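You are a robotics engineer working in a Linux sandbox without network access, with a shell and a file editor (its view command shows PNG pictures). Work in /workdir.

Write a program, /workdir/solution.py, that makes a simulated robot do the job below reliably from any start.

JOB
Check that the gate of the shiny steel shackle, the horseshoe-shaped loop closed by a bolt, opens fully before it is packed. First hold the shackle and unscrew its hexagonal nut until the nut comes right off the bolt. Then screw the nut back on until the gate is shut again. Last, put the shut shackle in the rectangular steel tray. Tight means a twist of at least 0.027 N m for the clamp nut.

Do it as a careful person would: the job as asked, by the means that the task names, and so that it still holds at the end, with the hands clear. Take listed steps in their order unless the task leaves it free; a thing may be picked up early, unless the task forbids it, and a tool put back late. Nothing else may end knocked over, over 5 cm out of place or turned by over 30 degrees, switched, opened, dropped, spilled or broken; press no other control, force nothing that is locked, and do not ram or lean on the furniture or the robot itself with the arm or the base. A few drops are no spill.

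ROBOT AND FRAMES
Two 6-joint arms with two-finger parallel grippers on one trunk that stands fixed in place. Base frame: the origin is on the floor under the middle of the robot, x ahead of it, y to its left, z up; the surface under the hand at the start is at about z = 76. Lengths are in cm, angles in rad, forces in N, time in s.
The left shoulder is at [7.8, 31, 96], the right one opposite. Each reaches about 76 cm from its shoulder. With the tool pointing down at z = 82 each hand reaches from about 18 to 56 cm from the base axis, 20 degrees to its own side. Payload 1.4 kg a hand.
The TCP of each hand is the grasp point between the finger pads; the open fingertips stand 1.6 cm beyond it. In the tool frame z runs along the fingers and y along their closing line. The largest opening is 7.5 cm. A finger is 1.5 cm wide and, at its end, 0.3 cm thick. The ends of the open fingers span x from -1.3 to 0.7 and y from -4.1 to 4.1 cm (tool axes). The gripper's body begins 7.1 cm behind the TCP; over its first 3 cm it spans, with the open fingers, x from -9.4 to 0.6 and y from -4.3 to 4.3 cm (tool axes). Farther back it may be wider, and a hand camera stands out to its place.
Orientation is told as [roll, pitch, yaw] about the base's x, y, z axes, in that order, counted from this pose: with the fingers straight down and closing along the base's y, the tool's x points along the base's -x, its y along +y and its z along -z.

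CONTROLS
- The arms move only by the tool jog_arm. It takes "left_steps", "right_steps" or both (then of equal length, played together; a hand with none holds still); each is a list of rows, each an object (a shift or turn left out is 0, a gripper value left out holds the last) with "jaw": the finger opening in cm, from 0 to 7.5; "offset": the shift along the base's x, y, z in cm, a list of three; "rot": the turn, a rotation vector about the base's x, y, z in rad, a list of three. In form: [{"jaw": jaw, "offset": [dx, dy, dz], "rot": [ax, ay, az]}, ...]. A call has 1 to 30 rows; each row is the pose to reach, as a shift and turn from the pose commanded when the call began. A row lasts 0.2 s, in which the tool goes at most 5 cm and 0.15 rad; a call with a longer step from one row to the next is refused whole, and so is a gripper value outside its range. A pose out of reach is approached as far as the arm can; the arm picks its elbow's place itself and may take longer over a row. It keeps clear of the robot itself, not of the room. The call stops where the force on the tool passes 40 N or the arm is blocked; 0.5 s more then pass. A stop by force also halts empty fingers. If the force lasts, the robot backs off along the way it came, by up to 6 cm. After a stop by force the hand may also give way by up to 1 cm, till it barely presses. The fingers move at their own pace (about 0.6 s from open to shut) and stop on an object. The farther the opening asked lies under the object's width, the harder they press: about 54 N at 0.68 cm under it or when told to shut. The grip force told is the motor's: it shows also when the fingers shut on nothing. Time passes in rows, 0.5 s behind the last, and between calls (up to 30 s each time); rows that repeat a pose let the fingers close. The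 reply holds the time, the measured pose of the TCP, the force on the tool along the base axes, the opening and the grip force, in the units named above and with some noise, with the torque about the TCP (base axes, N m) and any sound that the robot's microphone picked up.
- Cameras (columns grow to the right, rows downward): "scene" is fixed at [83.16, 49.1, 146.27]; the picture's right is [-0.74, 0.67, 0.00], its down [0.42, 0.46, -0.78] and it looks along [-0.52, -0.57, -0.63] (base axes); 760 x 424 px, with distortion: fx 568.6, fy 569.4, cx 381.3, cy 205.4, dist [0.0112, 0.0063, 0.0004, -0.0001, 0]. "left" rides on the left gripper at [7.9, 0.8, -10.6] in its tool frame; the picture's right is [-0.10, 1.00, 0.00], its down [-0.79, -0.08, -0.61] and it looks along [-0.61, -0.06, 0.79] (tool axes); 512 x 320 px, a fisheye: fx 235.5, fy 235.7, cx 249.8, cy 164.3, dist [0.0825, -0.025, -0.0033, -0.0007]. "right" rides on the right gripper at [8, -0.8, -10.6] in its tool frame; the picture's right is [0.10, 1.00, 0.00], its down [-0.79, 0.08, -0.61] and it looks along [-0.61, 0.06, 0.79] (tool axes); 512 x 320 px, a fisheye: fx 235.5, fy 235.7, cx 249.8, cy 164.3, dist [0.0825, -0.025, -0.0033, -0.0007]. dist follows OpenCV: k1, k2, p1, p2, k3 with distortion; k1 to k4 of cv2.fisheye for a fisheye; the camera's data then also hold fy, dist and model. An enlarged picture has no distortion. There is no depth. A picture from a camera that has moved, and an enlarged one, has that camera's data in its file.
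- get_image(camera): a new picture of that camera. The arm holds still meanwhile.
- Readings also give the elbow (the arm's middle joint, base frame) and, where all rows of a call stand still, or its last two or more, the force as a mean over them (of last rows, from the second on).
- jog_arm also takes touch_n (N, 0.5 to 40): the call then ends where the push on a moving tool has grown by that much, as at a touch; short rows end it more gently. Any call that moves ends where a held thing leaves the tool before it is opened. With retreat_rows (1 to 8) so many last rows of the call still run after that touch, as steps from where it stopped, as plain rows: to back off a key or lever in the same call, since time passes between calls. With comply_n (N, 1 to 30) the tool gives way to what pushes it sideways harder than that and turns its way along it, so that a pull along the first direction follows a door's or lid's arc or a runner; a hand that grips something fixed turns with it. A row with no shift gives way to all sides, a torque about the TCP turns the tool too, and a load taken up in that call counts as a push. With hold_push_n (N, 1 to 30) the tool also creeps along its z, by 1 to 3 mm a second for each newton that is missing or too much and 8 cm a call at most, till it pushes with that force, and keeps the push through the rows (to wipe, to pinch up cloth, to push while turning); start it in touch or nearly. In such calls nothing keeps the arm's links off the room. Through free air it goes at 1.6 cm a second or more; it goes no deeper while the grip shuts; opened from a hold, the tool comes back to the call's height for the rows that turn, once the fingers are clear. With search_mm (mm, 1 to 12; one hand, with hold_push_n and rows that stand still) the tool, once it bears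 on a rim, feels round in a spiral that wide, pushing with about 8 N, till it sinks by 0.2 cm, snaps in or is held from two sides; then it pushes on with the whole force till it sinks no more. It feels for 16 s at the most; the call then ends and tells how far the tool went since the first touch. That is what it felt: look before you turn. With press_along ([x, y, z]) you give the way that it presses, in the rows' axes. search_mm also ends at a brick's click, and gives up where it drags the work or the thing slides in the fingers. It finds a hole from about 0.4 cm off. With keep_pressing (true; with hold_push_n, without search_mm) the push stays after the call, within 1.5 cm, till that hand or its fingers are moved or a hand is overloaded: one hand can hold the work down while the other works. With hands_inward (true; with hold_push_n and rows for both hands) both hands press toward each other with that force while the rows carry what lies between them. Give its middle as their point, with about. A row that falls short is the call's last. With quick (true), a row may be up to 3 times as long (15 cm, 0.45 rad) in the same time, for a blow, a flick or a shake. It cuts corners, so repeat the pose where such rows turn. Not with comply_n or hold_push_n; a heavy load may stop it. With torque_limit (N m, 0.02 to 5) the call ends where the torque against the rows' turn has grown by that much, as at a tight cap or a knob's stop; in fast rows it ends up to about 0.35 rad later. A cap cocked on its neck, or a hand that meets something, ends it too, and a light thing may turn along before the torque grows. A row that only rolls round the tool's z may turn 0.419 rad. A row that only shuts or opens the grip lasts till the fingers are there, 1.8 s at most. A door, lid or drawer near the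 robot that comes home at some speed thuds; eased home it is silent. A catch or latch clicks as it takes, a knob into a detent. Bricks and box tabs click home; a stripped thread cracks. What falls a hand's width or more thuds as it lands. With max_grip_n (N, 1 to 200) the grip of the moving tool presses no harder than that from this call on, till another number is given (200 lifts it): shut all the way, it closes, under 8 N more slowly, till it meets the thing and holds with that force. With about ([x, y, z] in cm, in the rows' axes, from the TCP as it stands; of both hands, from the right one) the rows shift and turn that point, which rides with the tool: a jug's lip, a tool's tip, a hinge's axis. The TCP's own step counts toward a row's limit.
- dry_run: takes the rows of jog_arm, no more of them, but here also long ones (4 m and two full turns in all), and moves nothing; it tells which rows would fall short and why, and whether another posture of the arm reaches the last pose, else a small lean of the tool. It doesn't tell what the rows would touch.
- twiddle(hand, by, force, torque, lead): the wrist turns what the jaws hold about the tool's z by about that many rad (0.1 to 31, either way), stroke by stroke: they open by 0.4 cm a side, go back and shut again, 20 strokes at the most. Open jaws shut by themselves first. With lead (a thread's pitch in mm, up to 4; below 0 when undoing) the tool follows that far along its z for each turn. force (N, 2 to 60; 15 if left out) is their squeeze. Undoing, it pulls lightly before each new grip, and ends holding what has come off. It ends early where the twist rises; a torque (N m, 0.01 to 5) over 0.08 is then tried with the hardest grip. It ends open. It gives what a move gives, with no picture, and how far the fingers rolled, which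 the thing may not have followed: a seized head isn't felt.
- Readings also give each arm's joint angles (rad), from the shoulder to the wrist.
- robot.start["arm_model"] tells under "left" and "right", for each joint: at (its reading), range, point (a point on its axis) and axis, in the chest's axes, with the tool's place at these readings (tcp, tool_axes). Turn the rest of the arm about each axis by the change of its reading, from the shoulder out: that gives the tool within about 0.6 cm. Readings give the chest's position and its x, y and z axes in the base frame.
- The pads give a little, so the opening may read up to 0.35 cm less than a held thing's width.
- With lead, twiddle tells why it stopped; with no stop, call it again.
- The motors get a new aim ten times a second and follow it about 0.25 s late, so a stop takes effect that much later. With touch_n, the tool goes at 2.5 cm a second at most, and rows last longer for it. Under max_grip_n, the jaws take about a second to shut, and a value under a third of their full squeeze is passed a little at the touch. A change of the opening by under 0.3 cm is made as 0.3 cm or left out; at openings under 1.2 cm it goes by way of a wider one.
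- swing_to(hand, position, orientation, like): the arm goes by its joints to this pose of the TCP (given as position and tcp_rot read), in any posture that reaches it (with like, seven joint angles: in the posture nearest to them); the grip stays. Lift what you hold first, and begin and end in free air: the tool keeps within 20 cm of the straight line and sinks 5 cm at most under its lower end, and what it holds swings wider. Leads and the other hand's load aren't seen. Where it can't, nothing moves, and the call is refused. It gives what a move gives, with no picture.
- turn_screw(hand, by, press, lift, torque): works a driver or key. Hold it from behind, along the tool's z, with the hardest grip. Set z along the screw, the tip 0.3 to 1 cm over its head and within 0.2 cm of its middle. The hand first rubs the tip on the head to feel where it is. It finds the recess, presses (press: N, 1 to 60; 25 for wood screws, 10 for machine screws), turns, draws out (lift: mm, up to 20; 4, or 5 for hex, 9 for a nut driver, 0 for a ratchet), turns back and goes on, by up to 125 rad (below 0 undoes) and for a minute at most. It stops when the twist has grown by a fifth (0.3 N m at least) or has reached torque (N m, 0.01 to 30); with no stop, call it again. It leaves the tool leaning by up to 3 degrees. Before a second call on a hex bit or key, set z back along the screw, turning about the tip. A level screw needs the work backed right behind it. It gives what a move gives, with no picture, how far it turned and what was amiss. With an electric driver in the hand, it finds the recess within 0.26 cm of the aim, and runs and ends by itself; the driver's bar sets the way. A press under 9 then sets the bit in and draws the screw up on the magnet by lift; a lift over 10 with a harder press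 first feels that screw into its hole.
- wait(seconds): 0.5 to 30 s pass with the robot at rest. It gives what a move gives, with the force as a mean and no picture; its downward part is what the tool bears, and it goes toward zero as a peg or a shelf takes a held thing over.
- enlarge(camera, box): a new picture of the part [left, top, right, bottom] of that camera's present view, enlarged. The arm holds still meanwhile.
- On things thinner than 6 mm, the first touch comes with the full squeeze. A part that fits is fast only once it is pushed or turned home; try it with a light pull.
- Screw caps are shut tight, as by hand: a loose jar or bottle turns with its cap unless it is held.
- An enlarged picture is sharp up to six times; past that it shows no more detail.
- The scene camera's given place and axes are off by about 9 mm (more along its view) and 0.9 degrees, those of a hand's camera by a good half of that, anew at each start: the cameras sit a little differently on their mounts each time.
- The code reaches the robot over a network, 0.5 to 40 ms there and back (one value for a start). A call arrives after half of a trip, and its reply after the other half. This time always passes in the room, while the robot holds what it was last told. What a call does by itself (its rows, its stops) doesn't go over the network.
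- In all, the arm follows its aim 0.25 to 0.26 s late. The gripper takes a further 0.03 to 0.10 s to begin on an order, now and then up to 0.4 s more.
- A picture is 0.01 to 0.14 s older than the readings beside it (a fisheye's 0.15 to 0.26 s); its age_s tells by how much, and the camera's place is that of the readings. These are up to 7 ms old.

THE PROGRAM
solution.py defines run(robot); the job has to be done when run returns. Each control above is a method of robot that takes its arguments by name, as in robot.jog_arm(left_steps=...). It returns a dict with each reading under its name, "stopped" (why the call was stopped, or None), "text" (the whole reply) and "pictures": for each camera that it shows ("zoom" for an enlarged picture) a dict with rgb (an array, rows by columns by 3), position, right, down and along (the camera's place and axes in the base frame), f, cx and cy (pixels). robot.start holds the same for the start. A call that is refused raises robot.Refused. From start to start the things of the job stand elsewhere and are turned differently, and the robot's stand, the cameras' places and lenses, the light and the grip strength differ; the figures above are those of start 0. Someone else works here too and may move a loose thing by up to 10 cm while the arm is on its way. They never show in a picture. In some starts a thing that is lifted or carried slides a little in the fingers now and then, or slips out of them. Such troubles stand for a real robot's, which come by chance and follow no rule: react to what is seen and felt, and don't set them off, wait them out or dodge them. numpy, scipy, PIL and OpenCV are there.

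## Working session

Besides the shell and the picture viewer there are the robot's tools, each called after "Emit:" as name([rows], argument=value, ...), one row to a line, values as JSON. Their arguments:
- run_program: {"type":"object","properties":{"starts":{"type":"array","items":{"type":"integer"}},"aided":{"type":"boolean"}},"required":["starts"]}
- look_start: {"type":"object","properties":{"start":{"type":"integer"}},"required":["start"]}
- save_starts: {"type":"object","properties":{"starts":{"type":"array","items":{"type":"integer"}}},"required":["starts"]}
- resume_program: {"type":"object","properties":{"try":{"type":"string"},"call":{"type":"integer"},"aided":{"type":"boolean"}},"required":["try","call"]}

Start 0 reads:
clock: 0.0
left_position: [27.4, 44.23, 98.82]
left_tcp_rot: [0.007, 0.004, 0.0]
left_contact_force: [0.2, 1.1, 0.4]
left_moment: [0.0, 0.0, 0.02]
left_grip_width: 7.49
left_grasp_force: 0.1
left_joint angles: [-0.499, 0.086, 0.0, 1.705, 1.351, 1.58, -0.499]
left_elbow: [9.69, 31.99, 122.32]
right_position: [28.57, -17.16, 99.12]
right_tcp_rot: [0.007, 0.002, -0.002]
right_contact_force: [0.3, -1.1, 0.0]
right_moment: [-0.01, -0.01, -0.01]
right_grip_width: 7.49
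right_grasp_force: 0.1
right_joint angles: [0.44, 0.099, 0.0, 1.677, 1.363, 1.564, 0.442]
right_elbow: [10.2, -28.01, 122.3]
chest position: [-0.01, 0.01, 96.0]
chest axes: [[1.0, 0.0002, 0.0], [-0.0002, 1.0, 0.0], [0.0, 0.0, 1.0]]
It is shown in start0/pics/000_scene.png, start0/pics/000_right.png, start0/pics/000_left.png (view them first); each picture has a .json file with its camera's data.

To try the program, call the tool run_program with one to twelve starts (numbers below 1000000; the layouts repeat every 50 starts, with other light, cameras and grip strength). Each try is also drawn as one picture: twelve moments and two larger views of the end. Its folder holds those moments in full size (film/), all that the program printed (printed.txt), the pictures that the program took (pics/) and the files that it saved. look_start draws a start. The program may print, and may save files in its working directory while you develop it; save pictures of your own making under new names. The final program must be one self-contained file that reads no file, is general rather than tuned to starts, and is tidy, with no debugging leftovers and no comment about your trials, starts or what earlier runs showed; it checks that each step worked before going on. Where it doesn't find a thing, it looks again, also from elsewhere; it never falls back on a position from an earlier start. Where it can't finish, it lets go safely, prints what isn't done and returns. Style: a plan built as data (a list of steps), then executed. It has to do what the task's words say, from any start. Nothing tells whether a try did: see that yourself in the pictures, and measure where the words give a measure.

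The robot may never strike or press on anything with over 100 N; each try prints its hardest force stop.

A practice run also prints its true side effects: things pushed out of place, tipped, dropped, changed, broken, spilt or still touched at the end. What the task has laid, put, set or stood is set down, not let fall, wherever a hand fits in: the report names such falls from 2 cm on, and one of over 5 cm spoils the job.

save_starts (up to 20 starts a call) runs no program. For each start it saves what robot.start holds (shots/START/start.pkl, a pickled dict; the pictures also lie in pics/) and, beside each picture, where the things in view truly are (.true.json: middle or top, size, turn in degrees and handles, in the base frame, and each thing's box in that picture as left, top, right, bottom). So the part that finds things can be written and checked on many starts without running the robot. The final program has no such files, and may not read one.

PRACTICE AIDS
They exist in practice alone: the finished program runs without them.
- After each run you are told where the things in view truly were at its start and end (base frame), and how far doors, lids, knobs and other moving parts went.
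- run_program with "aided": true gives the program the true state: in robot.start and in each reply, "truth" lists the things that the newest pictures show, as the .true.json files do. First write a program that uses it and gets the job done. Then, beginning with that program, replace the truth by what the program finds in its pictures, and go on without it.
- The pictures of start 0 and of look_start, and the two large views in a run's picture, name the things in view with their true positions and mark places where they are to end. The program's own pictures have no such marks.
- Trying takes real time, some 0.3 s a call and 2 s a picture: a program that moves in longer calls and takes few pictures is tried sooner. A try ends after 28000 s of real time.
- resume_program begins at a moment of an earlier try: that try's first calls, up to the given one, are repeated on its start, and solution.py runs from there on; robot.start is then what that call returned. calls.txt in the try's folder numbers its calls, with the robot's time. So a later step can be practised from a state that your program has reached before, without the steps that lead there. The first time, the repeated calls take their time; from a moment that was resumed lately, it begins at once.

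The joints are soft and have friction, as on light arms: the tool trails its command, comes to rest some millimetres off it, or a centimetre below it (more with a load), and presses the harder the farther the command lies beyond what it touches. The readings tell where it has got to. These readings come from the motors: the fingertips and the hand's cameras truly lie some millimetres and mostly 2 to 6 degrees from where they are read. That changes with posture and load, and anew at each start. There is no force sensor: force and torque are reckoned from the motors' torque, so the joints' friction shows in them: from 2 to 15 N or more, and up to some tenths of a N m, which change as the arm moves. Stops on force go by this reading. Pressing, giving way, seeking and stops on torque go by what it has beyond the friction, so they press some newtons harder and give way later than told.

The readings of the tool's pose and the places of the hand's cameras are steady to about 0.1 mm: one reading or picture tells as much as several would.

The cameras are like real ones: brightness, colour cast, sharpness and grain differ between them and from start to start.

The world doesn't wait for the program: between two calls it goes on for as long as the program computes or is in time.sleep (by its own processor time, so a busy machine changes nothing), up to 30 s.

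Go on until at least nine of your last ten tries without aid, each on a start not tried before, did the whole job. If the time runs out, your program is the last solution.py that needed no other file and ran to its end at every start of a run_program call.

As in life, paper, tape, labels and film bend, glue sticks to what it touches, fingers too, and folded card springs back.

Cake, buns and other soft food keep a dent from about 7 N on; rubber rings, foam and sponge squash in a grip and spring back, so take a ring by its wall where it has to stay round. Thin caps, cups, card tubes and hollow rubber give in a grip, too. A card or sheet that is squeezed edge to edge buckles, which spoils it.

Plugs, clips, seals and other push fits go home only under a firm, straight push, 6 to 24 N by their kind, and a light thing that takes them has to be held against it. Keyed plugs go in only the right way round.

```bash
cd /workdir; ls -laR . | head -50; cat start0/pics/*.json; nproc; python3 -c "import cv2, scipy, numpy; print(cv2.__version__, scipy.__version__, numpy.__version__)"
```

```text
.:
total 16
drwxr-xr-x  4 agent agent 4096 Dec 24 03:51 .
drwxr-xr-x 22 root  root  4096 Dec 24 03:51 ..
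drwxr-xr-x  2 agent agent 4096 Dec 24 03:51 pics
drwxr-xr-x  3 agent agent 4096 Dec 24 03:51 start0

./pics:
total 8
drwxr-xr-x 2 agent agent 4096 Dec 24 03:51 .
drwxr-xr-x 4 agent agent 4096 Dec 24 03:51 ..

./start0:
total 12
drwxr-xr-x 3 agent agent 4096 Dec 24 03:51 .
drwxr-xr-x 4 agent agent 4096 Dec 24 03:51 ..
drwxr-xr-x 2 agent agent 4096 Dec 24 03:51 pics

./start0/pics:
total 860
drwxr-xr-x 2 agent agent   4096 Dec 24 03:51 .
drwxr-xr-x 3 agent agent   4096 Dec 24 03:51 ..
-rw-r--r-- 1 agent agent    273 Jan  1  1970 000_left.json
-rw-r--r-- 1 agent agent 221341 Jan  1  1970 000_left.png
-rw-r--r-- 1 agent agent    272 Jan  1  1970 000_right.json
-rw-r--r-- 1 agent agent 214944 Jan  1  1970 000_right.png
-rw-r--r-- 1 agent agent    272 Jan  1  1970 000_scene.json
-rw-r--r-- 1 agent agent 417664 Jan  1  1970 000_scene.png
{"position": [19.47, 44.87, 109.46], "right": [0.0964, 0.9953, 0.007], "down": [0.7902, -0.0809, 0.6075], "along": [0.6052, -0.0531, -0.7943], "f": 235.5, "cx": 249.8, "cy": 164.3, "fy": 235.7, "dist": [0.0825, -0.025, -0.0033, -0.0007], "model": "fisheye", "age_s": 0.211}{"position": [20.66, -18.03, 109.74], "right": [-0.0968, 0.9952, 0.007], "down": [0.7887, 0.0723, 0.6105], "along": [0.6071, 0.0646, -0.792], "f": 235.5, "cx": 249.8, "cy": 164.3, "fy": 235.7, "dist": [0.0825, -0.025, -0.0033, -0.0007], "model": "fisheye", "age_s": 0.183}{"position": [83.16, 49.1, 146.27], "right": [-0.7389, 0.6739, 0.0], "down": [0.4237, 0.4646, -0.7776], "along": [-0.524, -0.5745, -0.6288], "f": 568.6, "cx": 381.3, "cy": 205.4, "fy": 569.4, "dist": [0.0112, 0.0063, 0.0004, -0.0001, 0], "model": "radial", "age_s": 0.064}2
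4.12.0 1.16.1 2.3.5
```

View /workdir/start0/pics/000_scene.png

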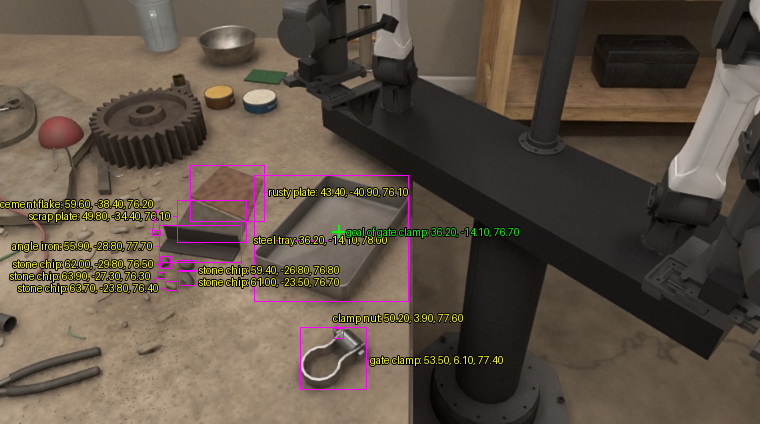

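View /workdir/start0/pics/000_right.png

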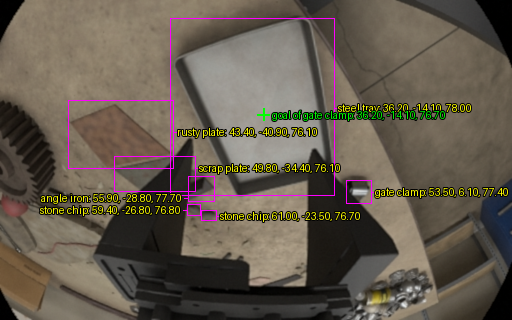

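View /workdir/start0/pics/000_left.png

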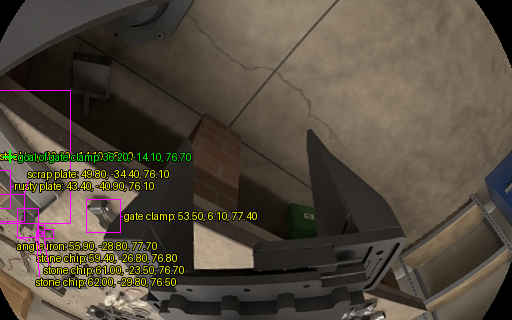

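Emit:
save_starts(starts=[0,1,2,3,4,5,6,7,8,9,10,11,12,13,14,15,16,17,18,19])

```text
shots/0: start.pkl, pics/000_scene.true.json, pics/000_right.true.json, pics/000_left.true.json
shots/1: start.pkl, pics/000_scene.true.json, pics/000_right.true.json, pics/000_left.true.json
shots/2: start.pkl, pics/000_scene.true.json, pics/000_right.true.json, pics/000_left.true.json
shots/3: start.pkl, pics/000_scene.true.json, pics/000_right.true.json, pics/000_left.true.json
shots/4: start.pkl, pics/000_scene.true.json, pics/000_right.true.json, pics/000_left.true.json
shots/5: start.pkl, pics/000_scene.true.json, pics/000_right.true.json, pics/000_left.true.json
shots/6: start.pkl, pics/000_scene.true.json, pics/000_right.true.json, pics/000_left.true.json
shots/7: start.pkl, pics/000_scene.true.json, pics/000_right.true.json, pics/000_left.true.json
shots/8: start.pkl, pics/000_scene.true.json, pics/000_right.true.json, pics/000_left.true.json
shots/9: start.pkl, pics/000_scene.true.json, pics/000_right.true.json, pics/000_left.true.json
shots/10: start.pkl, pics/000_scene.true.json, pics/000_right.true.json, pics/000_left.true.json
shots/11: start.pkl, pics/000_scene.true.json, pics/000_right.true.json, pics/000_left.true.json
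shots/12: start.pkl, pics/000_scene.true.json, pics/000_right.true.json, pics/000_left.true.json
shots/13: start.pkl, pics/000_scene.true.json, pics/000_right.true.json, pics/000_left.true.json
shots/14: start.pkl, pics/000_scene.true.json, pics/000_right.true.json, pics/000_left.true.json
shots/15: start.pkl, pics/000_scene.true.json, pics/000_right.true.json, pics/000_left.true.json
shots/16: start.pkl, pics/000_scene.true.json, pics/000_right.true.json, pics/000_left.true.json
shots/17: start.pkl, pics/000_scene.true.json, pics/000_right.true.json, pics/000_left.true.json
shots/18: start.pkl, pics/000_scene.true.json, pics/000_right.true.json, pics/000_left.true.json
shots/19: start.pkl, pics/000_scene.true.json, pics/000_right.true.json, pics/000_left.true.json
```

Emit:
look_start(start=1)

```text
clock: 0.0
left_position: [30.04, 14.37, 99.16]
left_tcp_rot: [0.012, 0.005, -0.003]
left_contact_force: [0.6, 0.7, -0.5]
left_moment: [0.04, -0.01, 0.02]
left_grip_width: 7.5
left_grasp_force: 0.0
left_joint angles: [0.506, 0.209, 0.0, 1.548, 1.395, 1.58, 0.504]
left_elbow: [12.61, 26.42, 121.8]
right_position: [30.64, -14.09, 99.49]
right_tcp_rot: [0.005, -0.023, 0.002]
right_contact_force: [1.1, -0.9, -0.4]
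right_moment: [0.0, -0.01, 0.0]
right_grip_width: 7.5
right_grasp_force: 0.1
right_joint angles: [0.504, 0.206, 0.0, 1.536, 1.377, 1.578, 0.503]
right_elbow: [12.5, -26.39, 121.8]
chest position: [-0.01, -0.0, 95.98]
chest axes: [[1.0, 0.0002, 0.0], [-0.0002, 1.0, 0.0], [0.0, 0.0, 1.0]]
pictures: runs/002_start1/pics/000_scene.png, runs/002_start1/pics/000_right.png, runs/002_start1/pics/000_left.png
```

```bash
cd /workdir; ls shots/0 shots/0/pics; cat shots/0/pics/000_scene.true.json; echo; python3 -c "
import pickle
d=pickle.load(open('shots/0/start.pkl','rb'))
for k,v in d.items():
    if k=='pictures':
        for c,p in v.items(): print(c,{a:(b if a!='rgb' else b.shape) for a,b in p.items()})
    else: print(repr(k),v)
"
```

```text
shots/0:
pics
start.pkl

shots/0/pics:
000_left.json
000_left.png
000_left.true.json
000_right.json
000_right.png
000_right.true.json
000_scene.json
000_scene.png
000_scene.true.json
{"time_s": 0.0, "things": [{"name": "gate clamp", "centre": [53.5, 6.1, 77.4], "size": [9.8, 3.1, 6.6], "yaw": 0.0, "tilt": 90, "foot_top_z": [75.5, 79.2], "box": [300, 327, 366, 389]}, {"name": "steel tray", "centre": [36.2, -14.1, 78.0], "size": [26.0, 18.0, 4.0], "yaw": 22.0, "tilt": 0, "foot_top_z": [76.0, 80.0], "box": [254, 175, 408, 301]}, {"name": "rusty plate", "centre": [43.4, -40.9, 76.1], "size": [18.3, 13.6, 0.3], "yaw": -135.0, "tilt": 0, "foot_top_z": [76.0, 76.3], "box": [190, 165, 264, 221]}, {"name": "scrap plate", "centre": [49.8, -34.4, 76.1], "size": [11.7, 12.9, 0.3], "yaw": -135.0, "tilt": 0, "foot_top_z": [76.0, 76.3], "box": [177, 200, 246, 242]}, {"name": "angle iron", "centre": [55.9, -28.8, 77.7], "size": [14.2, 3.5, 3.5], "yaw": 126.0, "tilt": 0, "foot_top_z": [76.0, 79.5], "box": [159, 225, 241, 262]}, {"name": "clamp nut", "centre":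 [50.2, 3.9, 77.6], "size": [1.7, 1.7, 0.7], "yaw": 0.0, "tilt": 90, "foot_top_z": [76.7, 78.5], "box": [333, 328, 343, 338]}, {"name": "stone chip", "centre": [59.4, -26.8, 76.8], "size": [3.4, 2.6, 1.6], "yaw": -104.0, "tilt": 0, "foot_top_z": [76.0, 77.6], "box": [177, 260, 195, 271]}, {"name": "stone chip", "centre": [61.0, -23.5, 76.7], "size": [3.0, 2.2, 1.4], "yaw": -78.0, "tilt": 0, "foot_top_z": [76.0, 77.4], "box": [179, 270, 195, 285]}, {"name": "stone chip", "centre": [62.0, -29.8, 76.5], "size": [2.2, 1.6, 1.0], "yaw": -125.0, "tilt": 0, "foot_top_z": [76.0, 77.0], "box": [160, 256, 170, 268]}, {"name": "stone chip", "centre": [63.7, -23.8, 76.4], "size": [2.0, 1.2, 0.8], "yaw": -62.0, "tilt": 11, "foot_top_z": [75.8, 77.0], "box": [165, 281, 177, 290]}, {"name": "stone chip", "centre": [63.9, -27.3, 76.3], "size": [1.4, 1.2, 0.7], "yaw": -29.0, "tilt": 0, "foot_top_z": [76.0, 76.7], "box": [157, 272, 165, 278]}, {"name": "cement flake", "centre": [59.6, -38.4, 76.2], "size": [1.6, 1.1, 0.4], "yaw": -46.0, "tilt": 0, "foot_top_z": [76.0, 76.4], "box": [152, 230, 160, 235]}]}
'stopped' None
'text' clock: 0.0
left_position: [27.4, 44.23, 98.82]
left_tcp_rot: [0.007, 0.004, 0.0]
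left_contact_force: [0.2, 1.1, 0.4]
left_moment: [0.0, 0.0, 0.02]
left_grip_width: 7.49
left_grasp_force: 0.1
left_joint angles: [-0.499, 0.086, 0.0, 1.705, 1.351, 1.58, -0.499]
left_elbow: [9.69, 31.99, 122.32]
right_position: [28.57, -17.16, 99.12]
right_tcp_rot: [0.007, 0.002, -0.002]
right_contact_force: [0.3, -1.1, 0.0]
right_moment: [-0.01, -0.01, -0.01]
right_grip_width: 7.49
right_grasp_force: 0.1
right_joint angles: [0.44, 0.099, 0.0, 1.677, 1.363, 1.564, 0.442]
right_elbow: [10.2, -28.01, 122.3]
chest position: [-0.01, 0.01, 96.0]
chest axes: [[1.0, 0.0002, 0.0], [-0.0002, 1.0, 0.0], [0.0, 0.0, 1.0]]
'clock' 0.0
'left_position' [27.4, 44.23, 98.82]
'left_tcp_rot' [0.007, 0.004, 0.0]
'left_contact_force' [0.2, 1.1, 0.4]
'left_moment' [0.0, 0.0, 0.02]
'left_grip_width' 7.49
'left_grasp_force' 0.1
'left_joint angles' [-0.499, 0.086, 0.0, 1.705, 1.351, 1.58, -0.499]
'left_elbow' [9.69, 31.99, 122.32]
'right_position' [28.57, -17.16, 99.12]
'right_tcp_rot' [0.007, 0.002, -0.002]
'right_contact_force' [0.3, -1.1, 0.0]
'right_moment' [-0.01, -0.01, -0.01]
'right_grip_width' 7.49
'right_grasp_force' 0.1
'right_joint angles' [0.44, 0.099, 0.0, 1.677, 1.363, 1.564, 0.442]
'right_elbow' [10.2, -28.01, 122.3]
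'chest position' [-0.01, 0.01, 96.0]
'chest axes' [[1.0, 0.0002, 0.0], [-0.0002, 1.0, 0.0], [0.0, 0.0, 1.0]]
scene {'position': array([ 83.16,  49.1 , 146.27]), 'right': array([-0.7389,  0.6739,  0.    ]), 'down': array([ 0.4237,  0.4646, -0.7776]), 'along': array([-0.524 , -0.5745, -0.6288]), 'f': 568.6, 'cx': 381.3, 'cy': 205.4, 'fy': 569.4, 'dist': array([ 0.0112,  0.0063,  0.0004, -0.0001,  0.    ]), 'model': 'radial', 'age_s': 0.064, 'rgb': (424, 760, 3)}
right {'position': array([ 20.66, -18.03, 109.74]), 'right': array([-0.0968,  0.9952,  0.007 ]), 'down': array([0.7887, 0.0723, 0.6105]), 'along': array([ 0.6071,  0.0646, -0.792 ]), 'f': 235.5, 'cx': 249.8, 'cy': 164.3, 'fy': 235.7, 'dist': array([ 0.0825, -0.025 , -0.0033, -0.0007]), 'model': 'fisheye', 'age_s': 0.183, 'rgb': (320, 512, 3)}
left {'position': array([ 19.47,  44.87, 109.46]), 'right': array([0.0964, 0.9953, 0.007 ]), 'down': array([ 0.7902, -0.0809,  0.6075]), 'along': array([ 0.6052, -0.0531, -0.7943]), 'f': 235.5, 'cx': 249.8, 'cy': 164.3, 'fy': 235.7, 'dist': array([ 0.0825, -0.025 , -0.0033, -0.0007]), 'model': 'fisheye', 'age_s': 0.211, 'rgb': (320, 512, 3)}
'arm_model' {'left': {'at': [-0.49899, 0.08517, 0.0, 1.70501, 1.35141, 1.57935, -0.49934], 'range': [[-2.58309, 3.01942], [-1.53589, 2.05949], [0.0, 0.0], [0.03491, 3.05433], [-1.53589, 1.53589], [0.03491, 3.10669], [-2.05949, 2.05949]], 'point': [[6.0, 30.0, -4.09], [7.76, 30.95, 0.0], [7.76, 30.95, 0.0], [9.73, 32.03, 26.3], [31.87, 44.1, 26.83], [35.34, 45.99, 19.43], [31.86, 44.13, 15.9]], 'axis': [[0.0, 0.0, -1.0], [-0.4786, 0.8781, 0.0], [0.0, 0.0, 0.0], [-0.4786, 0.8781, 0.0], [-0.4786, 0.8781, 0.0], [0.8781, 0.4786, 0.0001], [0.004, -0.0075, 1.0]], 'slides': [False, False, False, False, False, False, False], 'tcp': [27.4, 44.23, 2.82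], 'tool_axes': [[-1.0, 0.0003, 0.004], [0.0003, 1.0, 0.0075], [-0.004, 0.0075, -1.0]]}, 'right': {'at': [0.44017, 0.09948, 0.0, 1.67656, 1.3638, 1.56416, 0.44174], 'range': [[-2.58309, 3.01942], [-1.53589, 2.05949], [0.0, 0.0], [0.03491, 3.05433], [-1.53589, 1.53589], [0.03491, 3.10669], [-2.05949, 2.05949]], 'point': [[6.0, -30.0, -4.09], [7.81, -29.15, 0.0], [7.81, -29.15, 0.0], [10.18, -28.03, 26.27], [32.98, -17.29, 27.15], [36.57, -15.6, 19.76], [32.99, -17.26, 16.22]], 'axis': [[0.0, 0.0, 1.0], [-0.4262, 0.9046, 0.0], [0.0, 0.0, 0.0], [-0.4262, 0.9046, 0.0], [-0.4262, 0.9046, 0.0], [-0.9046, -0.4262, -0.0018], [-0.0012, 0.0068, -1.0]], 'slides': [False, False, False, False, False, False, False], 'tcp': [28.58, -17.16, 3.13], 'tool_axes': [[-1.0, 0.0015, 0.0012], [0.0015, 1.0, 0.0068], [-0.0012, 0.0068, -1.0]]}}
```

View /workdir/runs/002_start1/pics/000_scene.png

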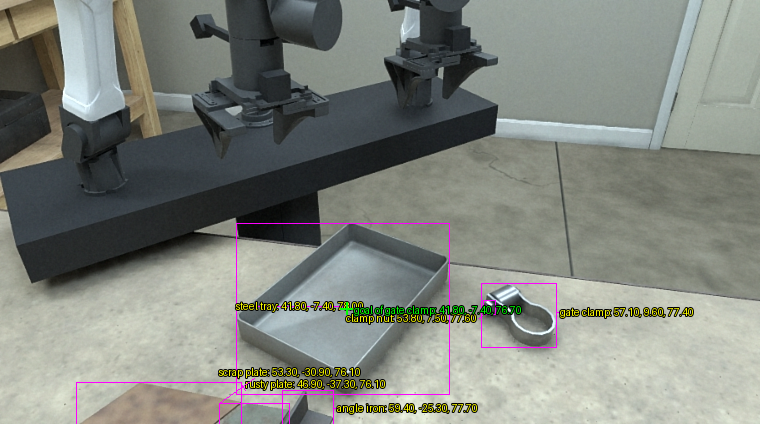

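```bash
cd /workdir; cat > tab.py <<'E'
import pickle,json,glob,numpy as np
from PIL import Image
ims=[];crops=[]
for s in range(20):
    d=pickle.load(open(f'shots/{s}/start.pkl','rb'))
    T={}
    for c in ['left','right','scene']:
        for t in json.load(open(f'shots/{s}/pics/000_{c}.true.json'))['things']:
            T[t['name']]=t
    g=lambda n:(T[n]['centre'],T[n]['size'],T[n]['yaw'],T[n]['tilt']) if n in T else None
    print(s,g('gate clamp'),g('clamp nut'),g('steel tray'),d['pictures']['scene']['position'],d['pictures']['scene']['f'],d['left_position'],d['right_position'], d['chest position'])
    im=Image.fromarray(d['pictures']['scene']['rgb']);ims.append(im)
    b=T['gate clamp']['box'];cx,cy=(b[0]+b[2])//2,(b[1]+b[3])//2
    crops.append(im.crop((cx-55,cy-55,cx+55,cy+55)).resize((330,330),Image.BICUBIC))
M=Image.new('RGB',(330*5,330*4))
for i,c in enumerate(crops):M.paste(c,(330*(i%5),330*(i//5)))
M.save('pics/crops.png')
M=Image.new('RGB',(475*4,265*5))
for i,c in enumerate(ims):M.paste(c.resize((475,265)),(475*(i%4),265*(i//4)))
M.save('pics/scenes.png')
E
python3 tab.py
```

```text
0 ([53.5, 6.1, 77.4], [9.8, 3.1, 6.6], 0.0, 90) ([50.2, 3.9, 77.6], [1.7, 1.7, 0.7], 0.0, 90) ([36.2, -14.1, 78.0], [26.0, 18.0, 4.0], 22.0, 0) [ 83.16  49.1  146.27] 568.6 [27.4, 44.23, 98.82] [28.57, -17.16, 99.12] [-0.01, 0.01, 96.0]
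1 ([57.1, 9.6, 77.4], [9.8, 3.1, 6.6], 0.0, 90) ([53.8, 7.5, 77.6], [1.7, 1.7, 0.7], 0.0, 90) ([41.8, -7.4, 78.0], [26.0, 18.0, 4.0], -66.0, 0) [ 95.96 -37.99 131.78] 580.2 [30.04, 14.37, 99.16] [30.64, -14.09, 99.49] [-0.01, -0.0, 95.98]
2 ([57.1, 2.6, 77.4], [9.8, 3.1, 6.6], 0.0, 90) ([53.8, 0.4, 77.6], [1.7, 1.7, 0.7], 0.0, 90) ([40.0, -14.9, 78.0], [26.0, 18.0, 4.0], -113.0, 0) [ 51.45  49.87 165.74] 580.2 [27.98, 43.49, 98.98] [32.55, -22.34, 99.17] [-0.0, -0.02, 95.99]
3 ([60.6, 6.1, 77.4], [9.8, 3.1, 6.6], 0.0, 90) ([57.3, 3.9, 77.6], [1.7, 1.7, 0.7], 0.0, 90) ([38.4, -21.3, 78.0], [26.0, 18.0, 4.0], -126.0, 0) [ 80.67  43.46 157.24] 510.5 [28.38, 42.9, 98.98] [29.16, -16.17, 99.16] [-0.01, 0.01, 96.01]
4 ([53.5, 6.1, 77.4], [9.8, 3.1, 6.6], 0.0, 90) ([50.2, 3.9, 77.6], [1.7, 1.7, 0.7], 0.0, 90) ([33.9, -15.8, 78.0], [26.0, 18.0, 4.0], -177.0, 0) [ 99.76 -55.78 177.32] 580.2 [25.49, 9.57, 101.36] [30.21, -14.07, 99.14] [0.01, 0.0, 95.99]
5 ([57.1, 16.7, 77.4], [9.8, 3.1, 6.6], 0.0, 90) None ([42.9, -3.1, 78.0], [26.0, 18.0, 4.0], -39.0, 0) [103.55  78.88 162.87] 580.2 [23.76, 48.87, 98.99] [26.12, -8.06, 99.16] [-0.01, -0.02, 96.0]
6 ([60.6, 13.2, 77.4], [9.8, 3.1, 6.6], 0.0, 90) ([57.3, 11.0, 77.6], [1.7, 1.7, 0.7], 0.0, 90) ([39.7, -10.5, 78.0], [26.0, 18.0, 4.0], -2.0, 0) [108.17 -19.9  136.22] 580.2 [29.04, 16.1, 101.32] [26.16, -7.88, 99.15] [-0.01, 0.0, 96.0]
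7 ([53.5, 6.1, 77.4], [9.8, 3.1, 6.6], 0.0, 90) ([50.2, 3.9, 77.6], [1.7, 1.7, 0.7], 0.0, 90) ([35.4, -13.1, 78.0], [26.0, 18.0, 4.0], -84.0, 0) [106.48  12.14 136.63] 580.2 [27.41, 44.66, 101.76] [29.52, -15.52, 99.19] [0.01, 0.01, 95.99]
8 ([60.6, 13.2, 77.4], [9.8, 3.1, 6.6], 0.0, 90) ([57.3, 11.0, 77.6], [1.7, 1.7, 0.7], 0.0, 90) ([41.8, -6.2, 78.0], [26.0, 18.0, 4.0], 89.0, 0) [ 88.6   58.29 142.81] 535.6 [24.88, 47.46, 101.15] [26.04, -8.12, 99.24] [-0.01, -0.01, 96.0]
9 ([57.1, 2.6, 77.4], [9.8, 3.1, 6.6], 0.0, 90) ([53.8, 0.4, 77.6], [1.7, 1.7, 0.7], 0.0, 90) ([40.0, -19.7, 78.0], [26.0, 18.0, 4.0], 138.0, 0) [101.57  12.47 145.88] 573.8 [28.66, 42.45, 98.99] [29.56, -15.74, 99.17] [-0.0, -0.0, 96.02]
10 ([57.1, 9.6, 77.4], [9.8, 3.1, 6.6], 0.0, 90) ([53.8, 7.5, 77.6], [1.7, 1.7, 0.7], 0.0, 90) ([43.5, -12.2, 78.0], [26.0, 18.0, 4.0], 54.0, 0) [105.64  29.89 188.47] 580.2 [26.44, 45.66, 99.04] [30.38, -14.04, 101.43] [0.0, 0.0, 95.99]
11 ([64.1, 9.7, 77.4], [9.8, 3.1, 6.6], 0.0, 90) ([60.8, 7.5, 77.6], [1.7, 1.7, 0.7], 0.0, 90) ([45.6, -8.8, 78.0], [26.0, 18.0, 4.0], 107.0, 0) [140.99   9.12 155.8 ] 580.2 [29.4, 15.8, 102.01] [30.88, -13.05, 99.16] [-0.02, 0.01, 95.98]
12 ([57.1, 9.6, 77.4], [9.8, 3.1, 6.6], 0.0, 90) ([53.8, 7.4, 77.6], [1.7, 1.7, 0.7], 0.0, 90) ([41.8, -8.7, 78.0], [26.0, 18.0, 4.0], 115.0, 0) [104.67  17.49 133.28] 547.4 [30.19, 14.28, 99.33] [31.25, -11.4, 99.17] [0.0, 0.01, 96.0]
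13 ([53.5, 6.1, 77.4], [9.8, 3.1, 6.6], 0.0, 90) ([50.2, 3.9, 77.6], [1.7, 1.7, 0.7], 0.0, 90) ([33.8, -17.7, 78.0], [26.0, 18.0, 4.0], -101.0, 0) [117.9   54.84 163.71] 580.2 [28.15, 43.47, 98.88] [27.9, -18.17, 102.89] [-0.01, 0.01, 95.98]
14 ([57.1, 9.6, 77.4], [9.8, 3.1, 6.6], 0.0, 90) ([53.8, 7.5, 77.6], [1.7, 1.7, 0.7], 0.0, 90) ([34.4, -14.9, 78.0], [26.0, 18.0, 4.0], -156.0, 0) [ 78.14 -50.98 140.83] 580.2 [27.28, 45.29, 98.98] [30.8, -12.89, 99.16] [0.0, 0.01, 96.0]
15 ([53.5, 13.2, 77.4], [9.8, 3.1, 6.6], 0.0, 90) ([50.2, 11.0, 77.6], [1.7, 1.7, 0.7], 0.0, 90) ([36.2, -9.9, 78.0], [26.0, 18.0, 4.0], -133.0, 0) [ 97.85  28.11 135.58] 544.6 [25.65, 47.26, 99.03] [30.83, -12.93, 99.09] [0.01, 0.0, 96.02]
16 ([50.0, 9.6, 77.4], [9.8, 3.1, 6.6], 0.0, 90) ([46.7, 7.4, 77.6], [1.7, 1.7, 0.7], 0.0, 90) ([25.6, -12.0, 78.0], [26.0, 18.0, 4.0], 58.0, 0) [ 93.09  77.04 151.63] 580.2 [23.93, 31.33, 87.2] [24.74, -31.28, 87.83] [-0.06, 0.05, 95.99]
17 ([53.5, 13.2, 77.4], [9.8, 3.1, 6.6], 0.0, 90) ([50.2, 11.0, 77.6], [1.7, 1.7, 0.7], 0.0, 90) ([39.7, -5.2, 78.0], [26.0, 18.0, 4.0], -128.0, 0) [ 98.31  16.95 135.11] 537.3 [33.3, 21.56, 99.09] [26.28, -7.24, 101.79] [-0.02, -0.0, 95.98]
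18 ([53.5, 6.1, 77.4], [9.8, 3.1, 6.6], 0.0, 90) ([50.2, 3.9, 77.6], [1.7, 1.7, 0.7], 0.0, 90) ([35.7, -13.5, 78.0], [26.0, 18.0, 4.0], -148.0, 0) [ 78.44 -40.76 147.86] 580.2 [31.41, 11.65, 99.17] [28.44, -17.26, 101.5] [0.01, -0.01, 96.01]
19 ([57.1, 9.6, 77.4], [9.8, 3.1, 6.6], 0.0, 90) ([53.8, 7.5, 77.6], [1.7, 1.7, 0.7], 0.0, 90) ([41.6, -6.6, 78.0], [26.0, 18.0, 4.0], -68.0, 0) [ 88.89  21.89 156.66] 514.7 [25.74, 46.9, 99.07] [30.18, -14.16, 99.21] [0.0, 0.0, 96.0]
```

View /workdir/pics/crops.png

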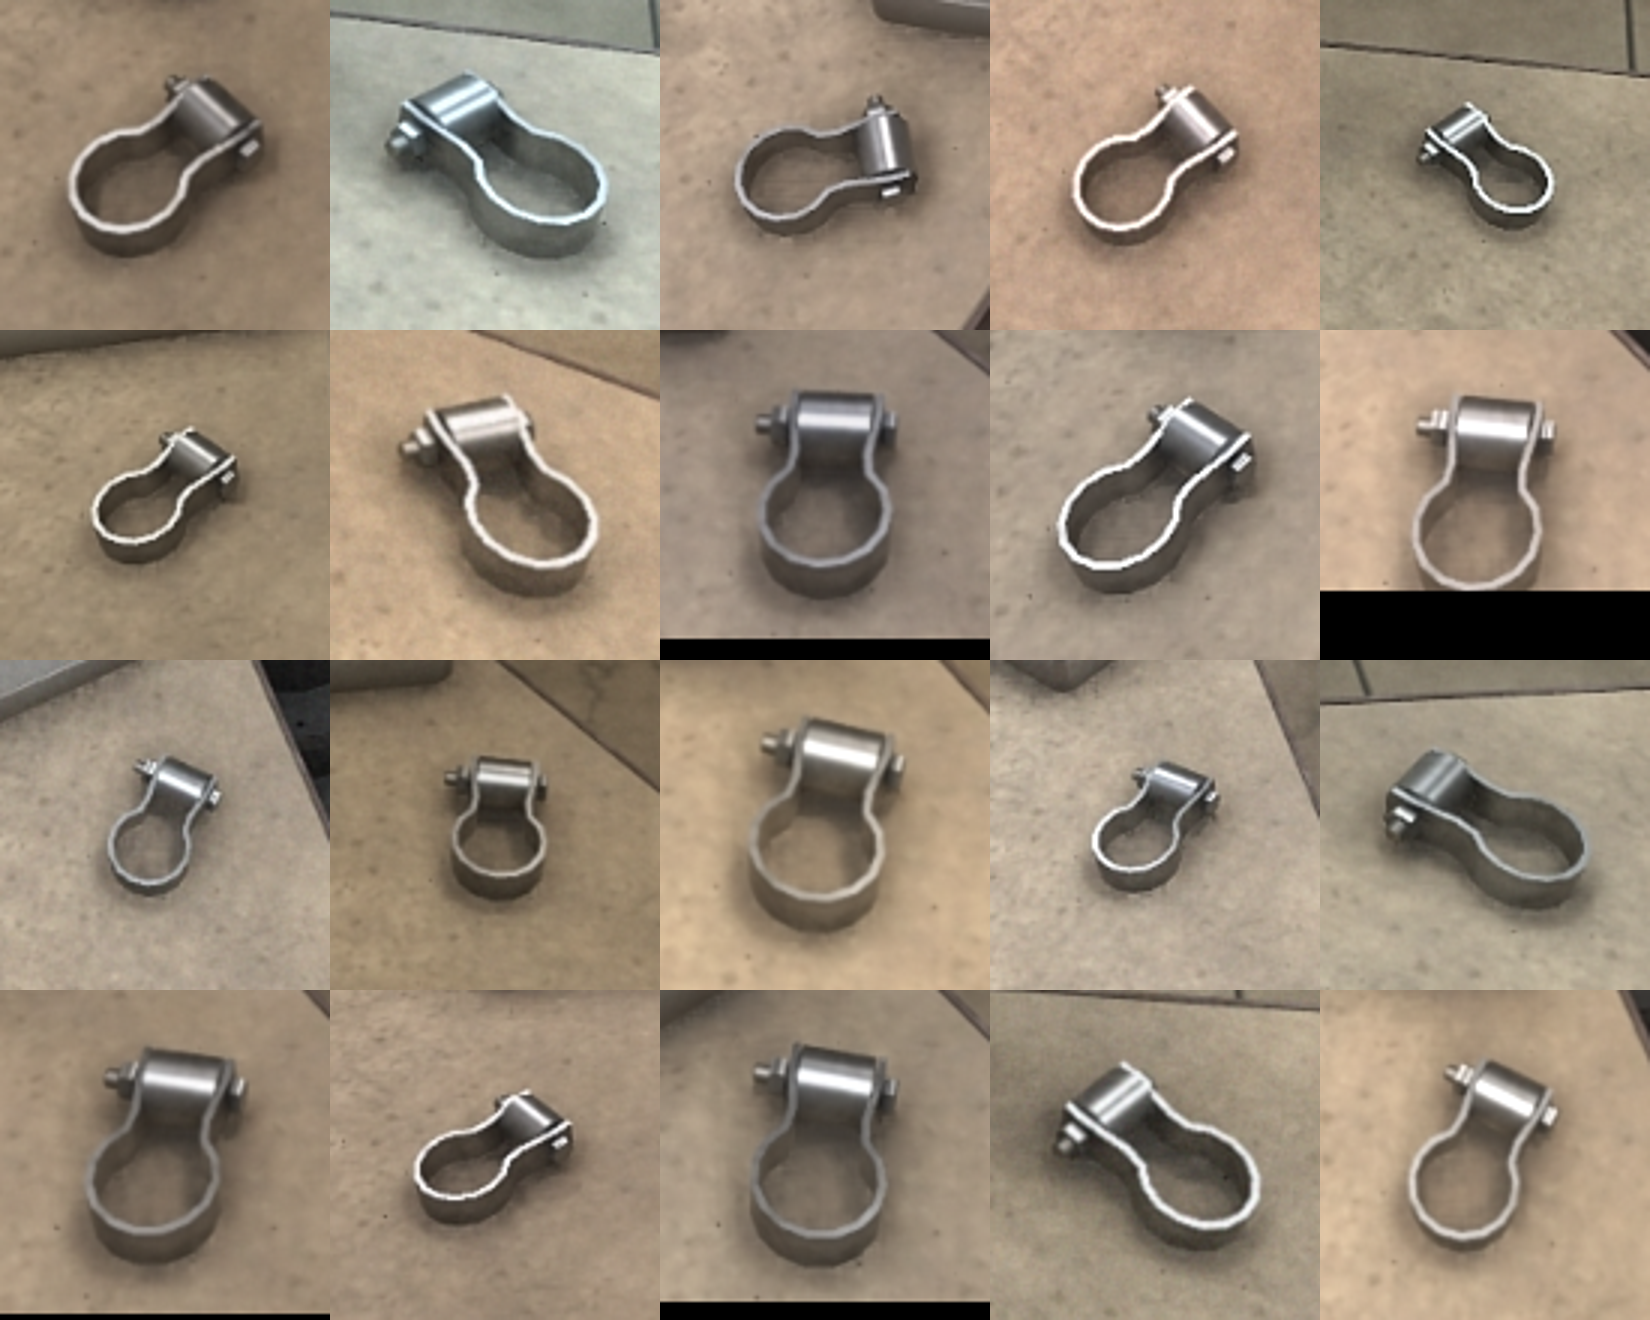

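View /workdir/pics/scenes.png

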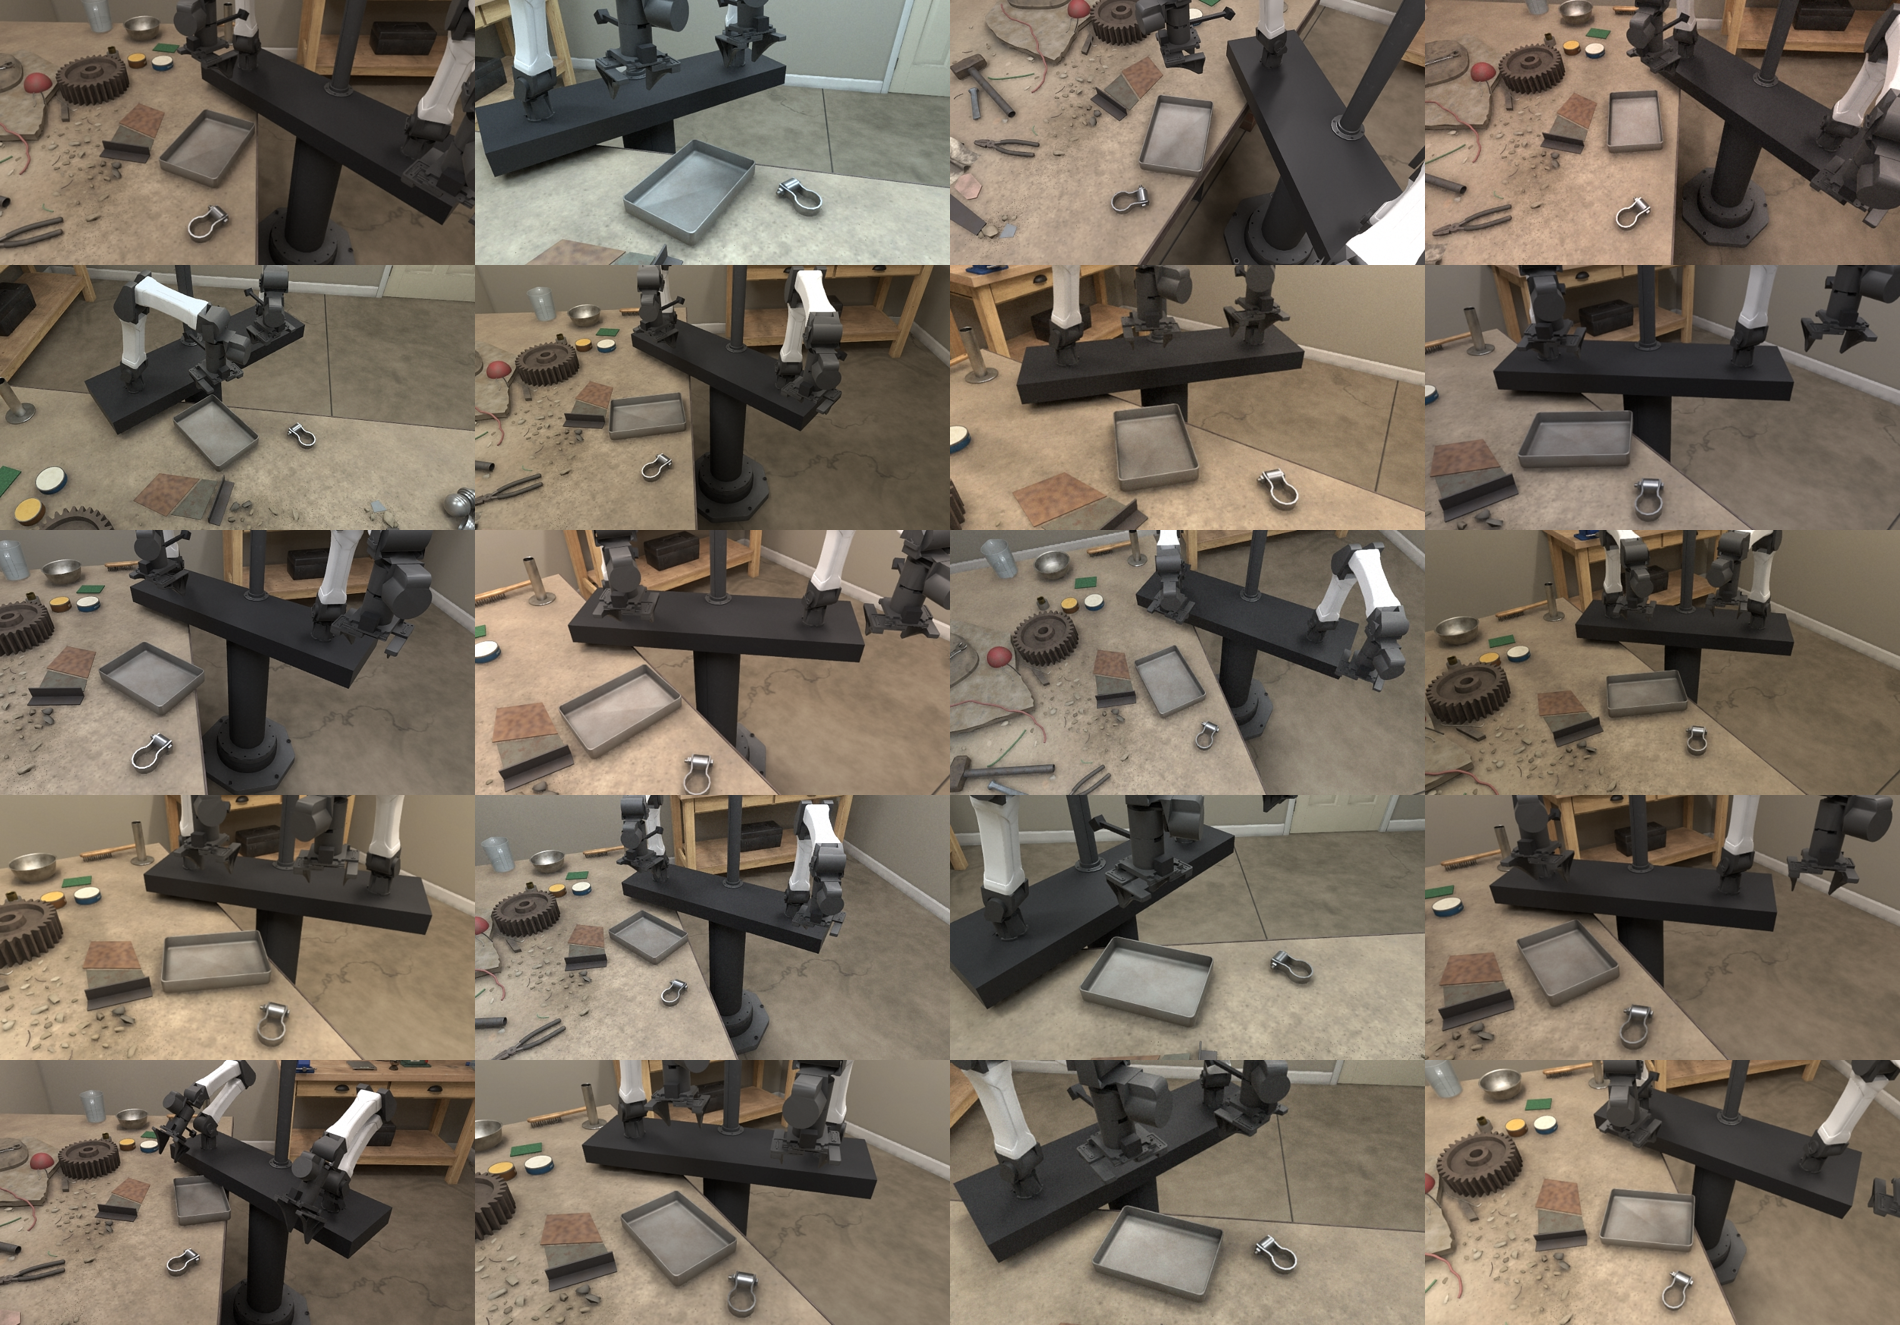

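```bash
mkdir -p /workdir/dev && cd /workdir/dev && cat > lib.py <<'E'
import pickle, time
import numpy as np, cv2
from scipy.spatial.transform import Rotation as Rot
from scipy.optimize import least_squares
np.set_printoptions(precision=3, suppress=True, linewidth=160)
R0 = np.diag([-1., 1., -1.])
def rv(v): return Rot.from_rotvec(np.asarray(v, float)).as_matrix()
def vr(R): return Rot.from_matrix(R).as_rotvec()
def rpy2R(r): return Rot.from_euler('xyz', r).as_matrix() @ R0
def R2rpy(R): return Rot.from_matrix(R @ R0).as_euler('xyz')
def unit(v): v = np.asarray(v, float); return v / np.linalg.norm(v)
def frame_zx(z, x):
    z = unit(z); x = unit(np.asarray(x, float) - z * np.dot(x, z)); return np.column_stack([x, np.cross(z, x), z])
J = [0, 1, 3, 4, 5, 6]
class Kin:
    def __init__(s, start, hand):
        m = start['arm_model'][hand]; c = np.array(start['chest position'])
        s.at = np.array(m['at'])[J]; s.rng = np.array(m['range'])[J]
        s.pt = np.array(m['point'])[J] + c; s.ax = np.array([unit(a) for a in np.array(m['axis'])[J]])
        s.tcp = np.array(m['tcp']) + c; s.R = Rot.from_matrix(np.array(m['tool_axes']).T).as_matrix()
    def fk(s, q, jac=False):
        R = np.eye(3); t = np.zeros(3); A = []; P = []
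        for i in range(6):
            A.append(R @ s.ax[i]); P.append(R @ s.pt[i] + t)
            Ri = cv2.Rodrigues(s.ax[i] * (q[i] - s.at[i]))[0]
            t = t + R @ (s.pt[i] - Ri @ s.pt[i]); R = R @ Ri
        p = R @ s.tcp + t
        if jac:
            A = np.array(A); P = np.array(P)
            return p, R @ s.R, np.vstack([np.cross(A, p - P).T, A.T]), P
        return p, R @ s.R
    def ik(s, p, R, q0=None):
        seeds = [q0] if q0 is not None else []
        az = np.arctan2(p[1] - s.pt[0][1], p[0] - s.pt[0][0]) * s.ax[0][2]
        seeds += [np.array([az, .6, 1.4, .5, 1.57, 0])]
        best = None
        for q in seeds:
            q = np.array(q, float)
            for it in range(60):
                pp, RR, Jm, _ = s.fk(q, True)
                e = np.r_[p - pp, 20 * cv2.Rodrigues(R @ RR.T)[0].ravel()]; Jm[3:] *= 20
                if np.linalg.norm(e) < 1e-2: break
                d = np.linalg.solve(Jm.T @ Jm + .5 * np.eye(6), Jm.T @ e)
                q = np.clip(q + d * min(1, .4 / np.abs(d).max()), s.rng[:, 0], s.rng[:, 1])
            if best is None or np.linalg.norm(e) < best[1]: best = (q, np.linalg.norm(e))
            if best[1] < .05: break
        return best
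    def margin(s, q): return np.minimum(q - s.rng[:, 0], s.rng[:, 1] - q)
def camR(pic): return np.column_stack([pic['right'], pic['down'], pic['along']])
def project(pic, P):
    X = (np.asarray(P, float) - pic['position']) @ camR(pic)
    return proj_cam(pic, X)
def proj_cam(pic, X):
    d = pic.get('dist'); m = pic.get('model')
    if m == 'fisheye':
        r = np.hypot(X[..., 0], X[..., 1]) + 1e-12; th = np.arctan2(r, X[..., 2]); t2 = th * th
        k = th * (1 + t2 * (d[0] + t2 * (d[1] + t2 * (d[2] + t2 * d[3])))) / r
        x, y = X[..., 0] * k, X[..., 1] * k
    else:
        x, y = X[..., 0] / X[..., 2], X[..., 1] / X[..., 2]
        if d is not None:
            r2 = x * x + y * y; k = 1 + r2 * (d[0] + r2 * (d[1] + r2 * d[4]))
            x, y = x * k + 2 * d[2] * x * y + d[3] * (r2 + 2 * x * x), y * k + d[2] * (r2 + 2 * y * y) + 2 * d[3] * x * y
    return np.stack([pic['f'] * x + pic['cx'], pic.get('fy', pic['f']) * y + pic['cy']], -1)
def rays_cam(pic, uv):
    uv = np.asarray(uv, float).reshape(-1, 1, 2)
    K = np.array([[pic['f'], 0, pic['cx']], [0, pic.get('fy', pic['f']), pic['cy']], [0, 0, 1]])
    if pic.get('model') == 'fisheye': n = cv2.fisheye.undistortPoints(uv, K, np.asarray(pic['dist'], float))
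    else: n = cv2.undistortPoints(uv, K, np.asarray(pic.get('dist', np.zeros(5)), float))
    n = np.c_[n.reshape(-1, 2), np.ones(len(n))]
    return n / np.linalg.norm(n, axis=1, keepdims=True)
def rays(pic, uv): return rays_cam(pic, uv) @ camR(pic).T
class Bot:
    def __init__(s, robot, model=None):
        s.r = robot; s.last = robot.start; s.log = []; s.truth = {}
        s.take(robot.start)
    def take(s, rep):
        if 'left_position' in rep: s.last = rep
        t = rep.get('truth')
        if t:
            for x in (t['things'] if isinstance(t, dict) else t): s.truth[x['name']] = x
        return rep
    def pose(s, h): return np.array(s.last[h + '_position']), rpy2R(s.last[h + '_tcp_rot'])
    def q(s, h): return np.array(s.last[h + '_joint angles'])[J]
    def jog(s, h, rows, **k): return s.take(s.r.jog_arm(**{h + '_steps': rows}, **k))
    def rel(s, h, d=(0, 0, 0), w=(0, 0, 0), jaw=None, step=2.5, astep=.12, hold=0, **k):
        d = np.asarray(d, float); w = np.asarray(w, float)
        n = int(max(1, np.ceil(np.linalg.norm(d) / step), np.ceil(np.linalg.norm(w) / astep)))
        parts = int(np.ceil(n / (30 - hold))); n = int(np.ceil(n / parts))
        for _ in range(parts):
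            rows = [dict(offset=(d / parts * (i + 1) / n).tolist(), rot=(w / parts * (i + 1) / n).tolist()) for i in range(n)]
            if jaw is not None:
                for r in rows: r['jaw'] = jaw
            rep = s.jog(h, rows + [rows[-1]] * hold, **k)
            if rep['stopped']: print('  STOP', h, rep['stopped']); break
        return rep
    def goto(s, h, p, R, fix=1, **k):
        for i in range(1 + fix):
            p0, Rn = s.pose(h)
            rep = s.rel(h, p - p0, vr(R @ Rn.T), **k)
            if rep['stopped']: break
        return rep
    def jaw(s, h, w, **k): return s.jog(h, [dict(jaw=w)], **k)
    def swing(s, h, p, R, like=None):
        k = {} if like is None else dict(like=np.insert(like, 2, 0).tolist())
        return s.take(s.r.swing_to(hand=h, position=list(map(float, p)), orientation=R2rpy(R).tolist(), **k))
    def keep(s, tag, pic, rep):
        s.log.append(dict(tag=tag, pic=pic, rd={k: v for k, v in s.last.items() if k != 'pictures'}, truth=dict(s.truth))); return pic
    def pic(s, c, tag=''):
        rep = s.take(s.r.get_image(camera=c)); return s.keep(tag + ':' + c, rep['pictures'][c], rep)
    def zoom(s, c, box, tag=''):
        rep = s.take(s.r.enlarge(camera=c, box=[int(round(b)) for b in box])); return s.keep(tag + ':z' + c, rep['pictures']['zoom'], rep)
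    def zoom_at(s, c, pic, P, half, tag=''):
        u, v = project(pic, P); H, W = pic['rgb'].shape[:2]
        u = np.clip(u, half, W - half); v = np.clip(v, half, H - half)
        return s.zoom(c, [u - half, v - half, u + half, v + half], tag)
    def show(s, tag, hs=('left', 'right')):
        for h in hs:
            l = s.last
            print(f"{tag} t={l['clock']} {h[0]} p={l[h+'_position']} r={l[h+'_tcp_rot']} F={l[h+'_contact_force']} M={l[h+'_moment']} w={l[h+'_grip_width']} g={l[h+'_grasp_force']}")
    def save(s): pickle.dump(s.log, open('log.pkl', 'wb'))
E
cat > e1.py <<'E'
def run(robot):
    b = Bot(robot); K = {h: Kin(robot.start, h) for h in ('left', 'right')}
    print(robot.start['truth'])
    c = np.array(b.truth['gate clamp']['centre'])
    sc = b.pic('scene'); z = b.zoom_at('scene', sc, c, 50); print({k: v for k, v in z.items() if k != 'rgb'}, z['rgb'].shape)
    try:
        for h, yaw, tilt, off in [('left', 0, .45, [-3, 0, 7]), ('left', 1.57, .5, [-2, 1, 7]), ('left', -1.57, .5, [-2, -1, 7])]:
            R = rv([0, -tilt, 0]) @ rv([0, 0, yaw]) @ R0
            print(K[h].ik(c + off, R))
            rep = b.goto(h, c + off, R, fix=0); print(rep['text'], list(rep.keys()), list(rep['pictures'].keys()))
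            b.goto(h, c + off, R, fix=0); b.show('fix', [h])
            b.goto(h, c + off, R, fix=0); b.show('fix', [h]); print(c + off, R2rpy(R))
            p = b.pic(h); b.zoom_at(h, p, c, 100); z = b.zoom_at(h, p, b.truth['clamp nut']['centre'], 50)
            print({k: v for k, v in z.items() if k != 'rgb'}, z['rgb'].shape)
            sc = b.pic('scene'); b.zoom_at('scene', sc, b.pose(h)[0] + [0, 0, 3], 110)
    finally:
        b.save()
E
cat > mk.sh <<'E'
#!/bin/bash
cd /workdir/dev; cat lib.py "$@" > ../solution.py
E
chmod +x mk.sh; ./mk.sh e1.py
```

```text
(no output)
```

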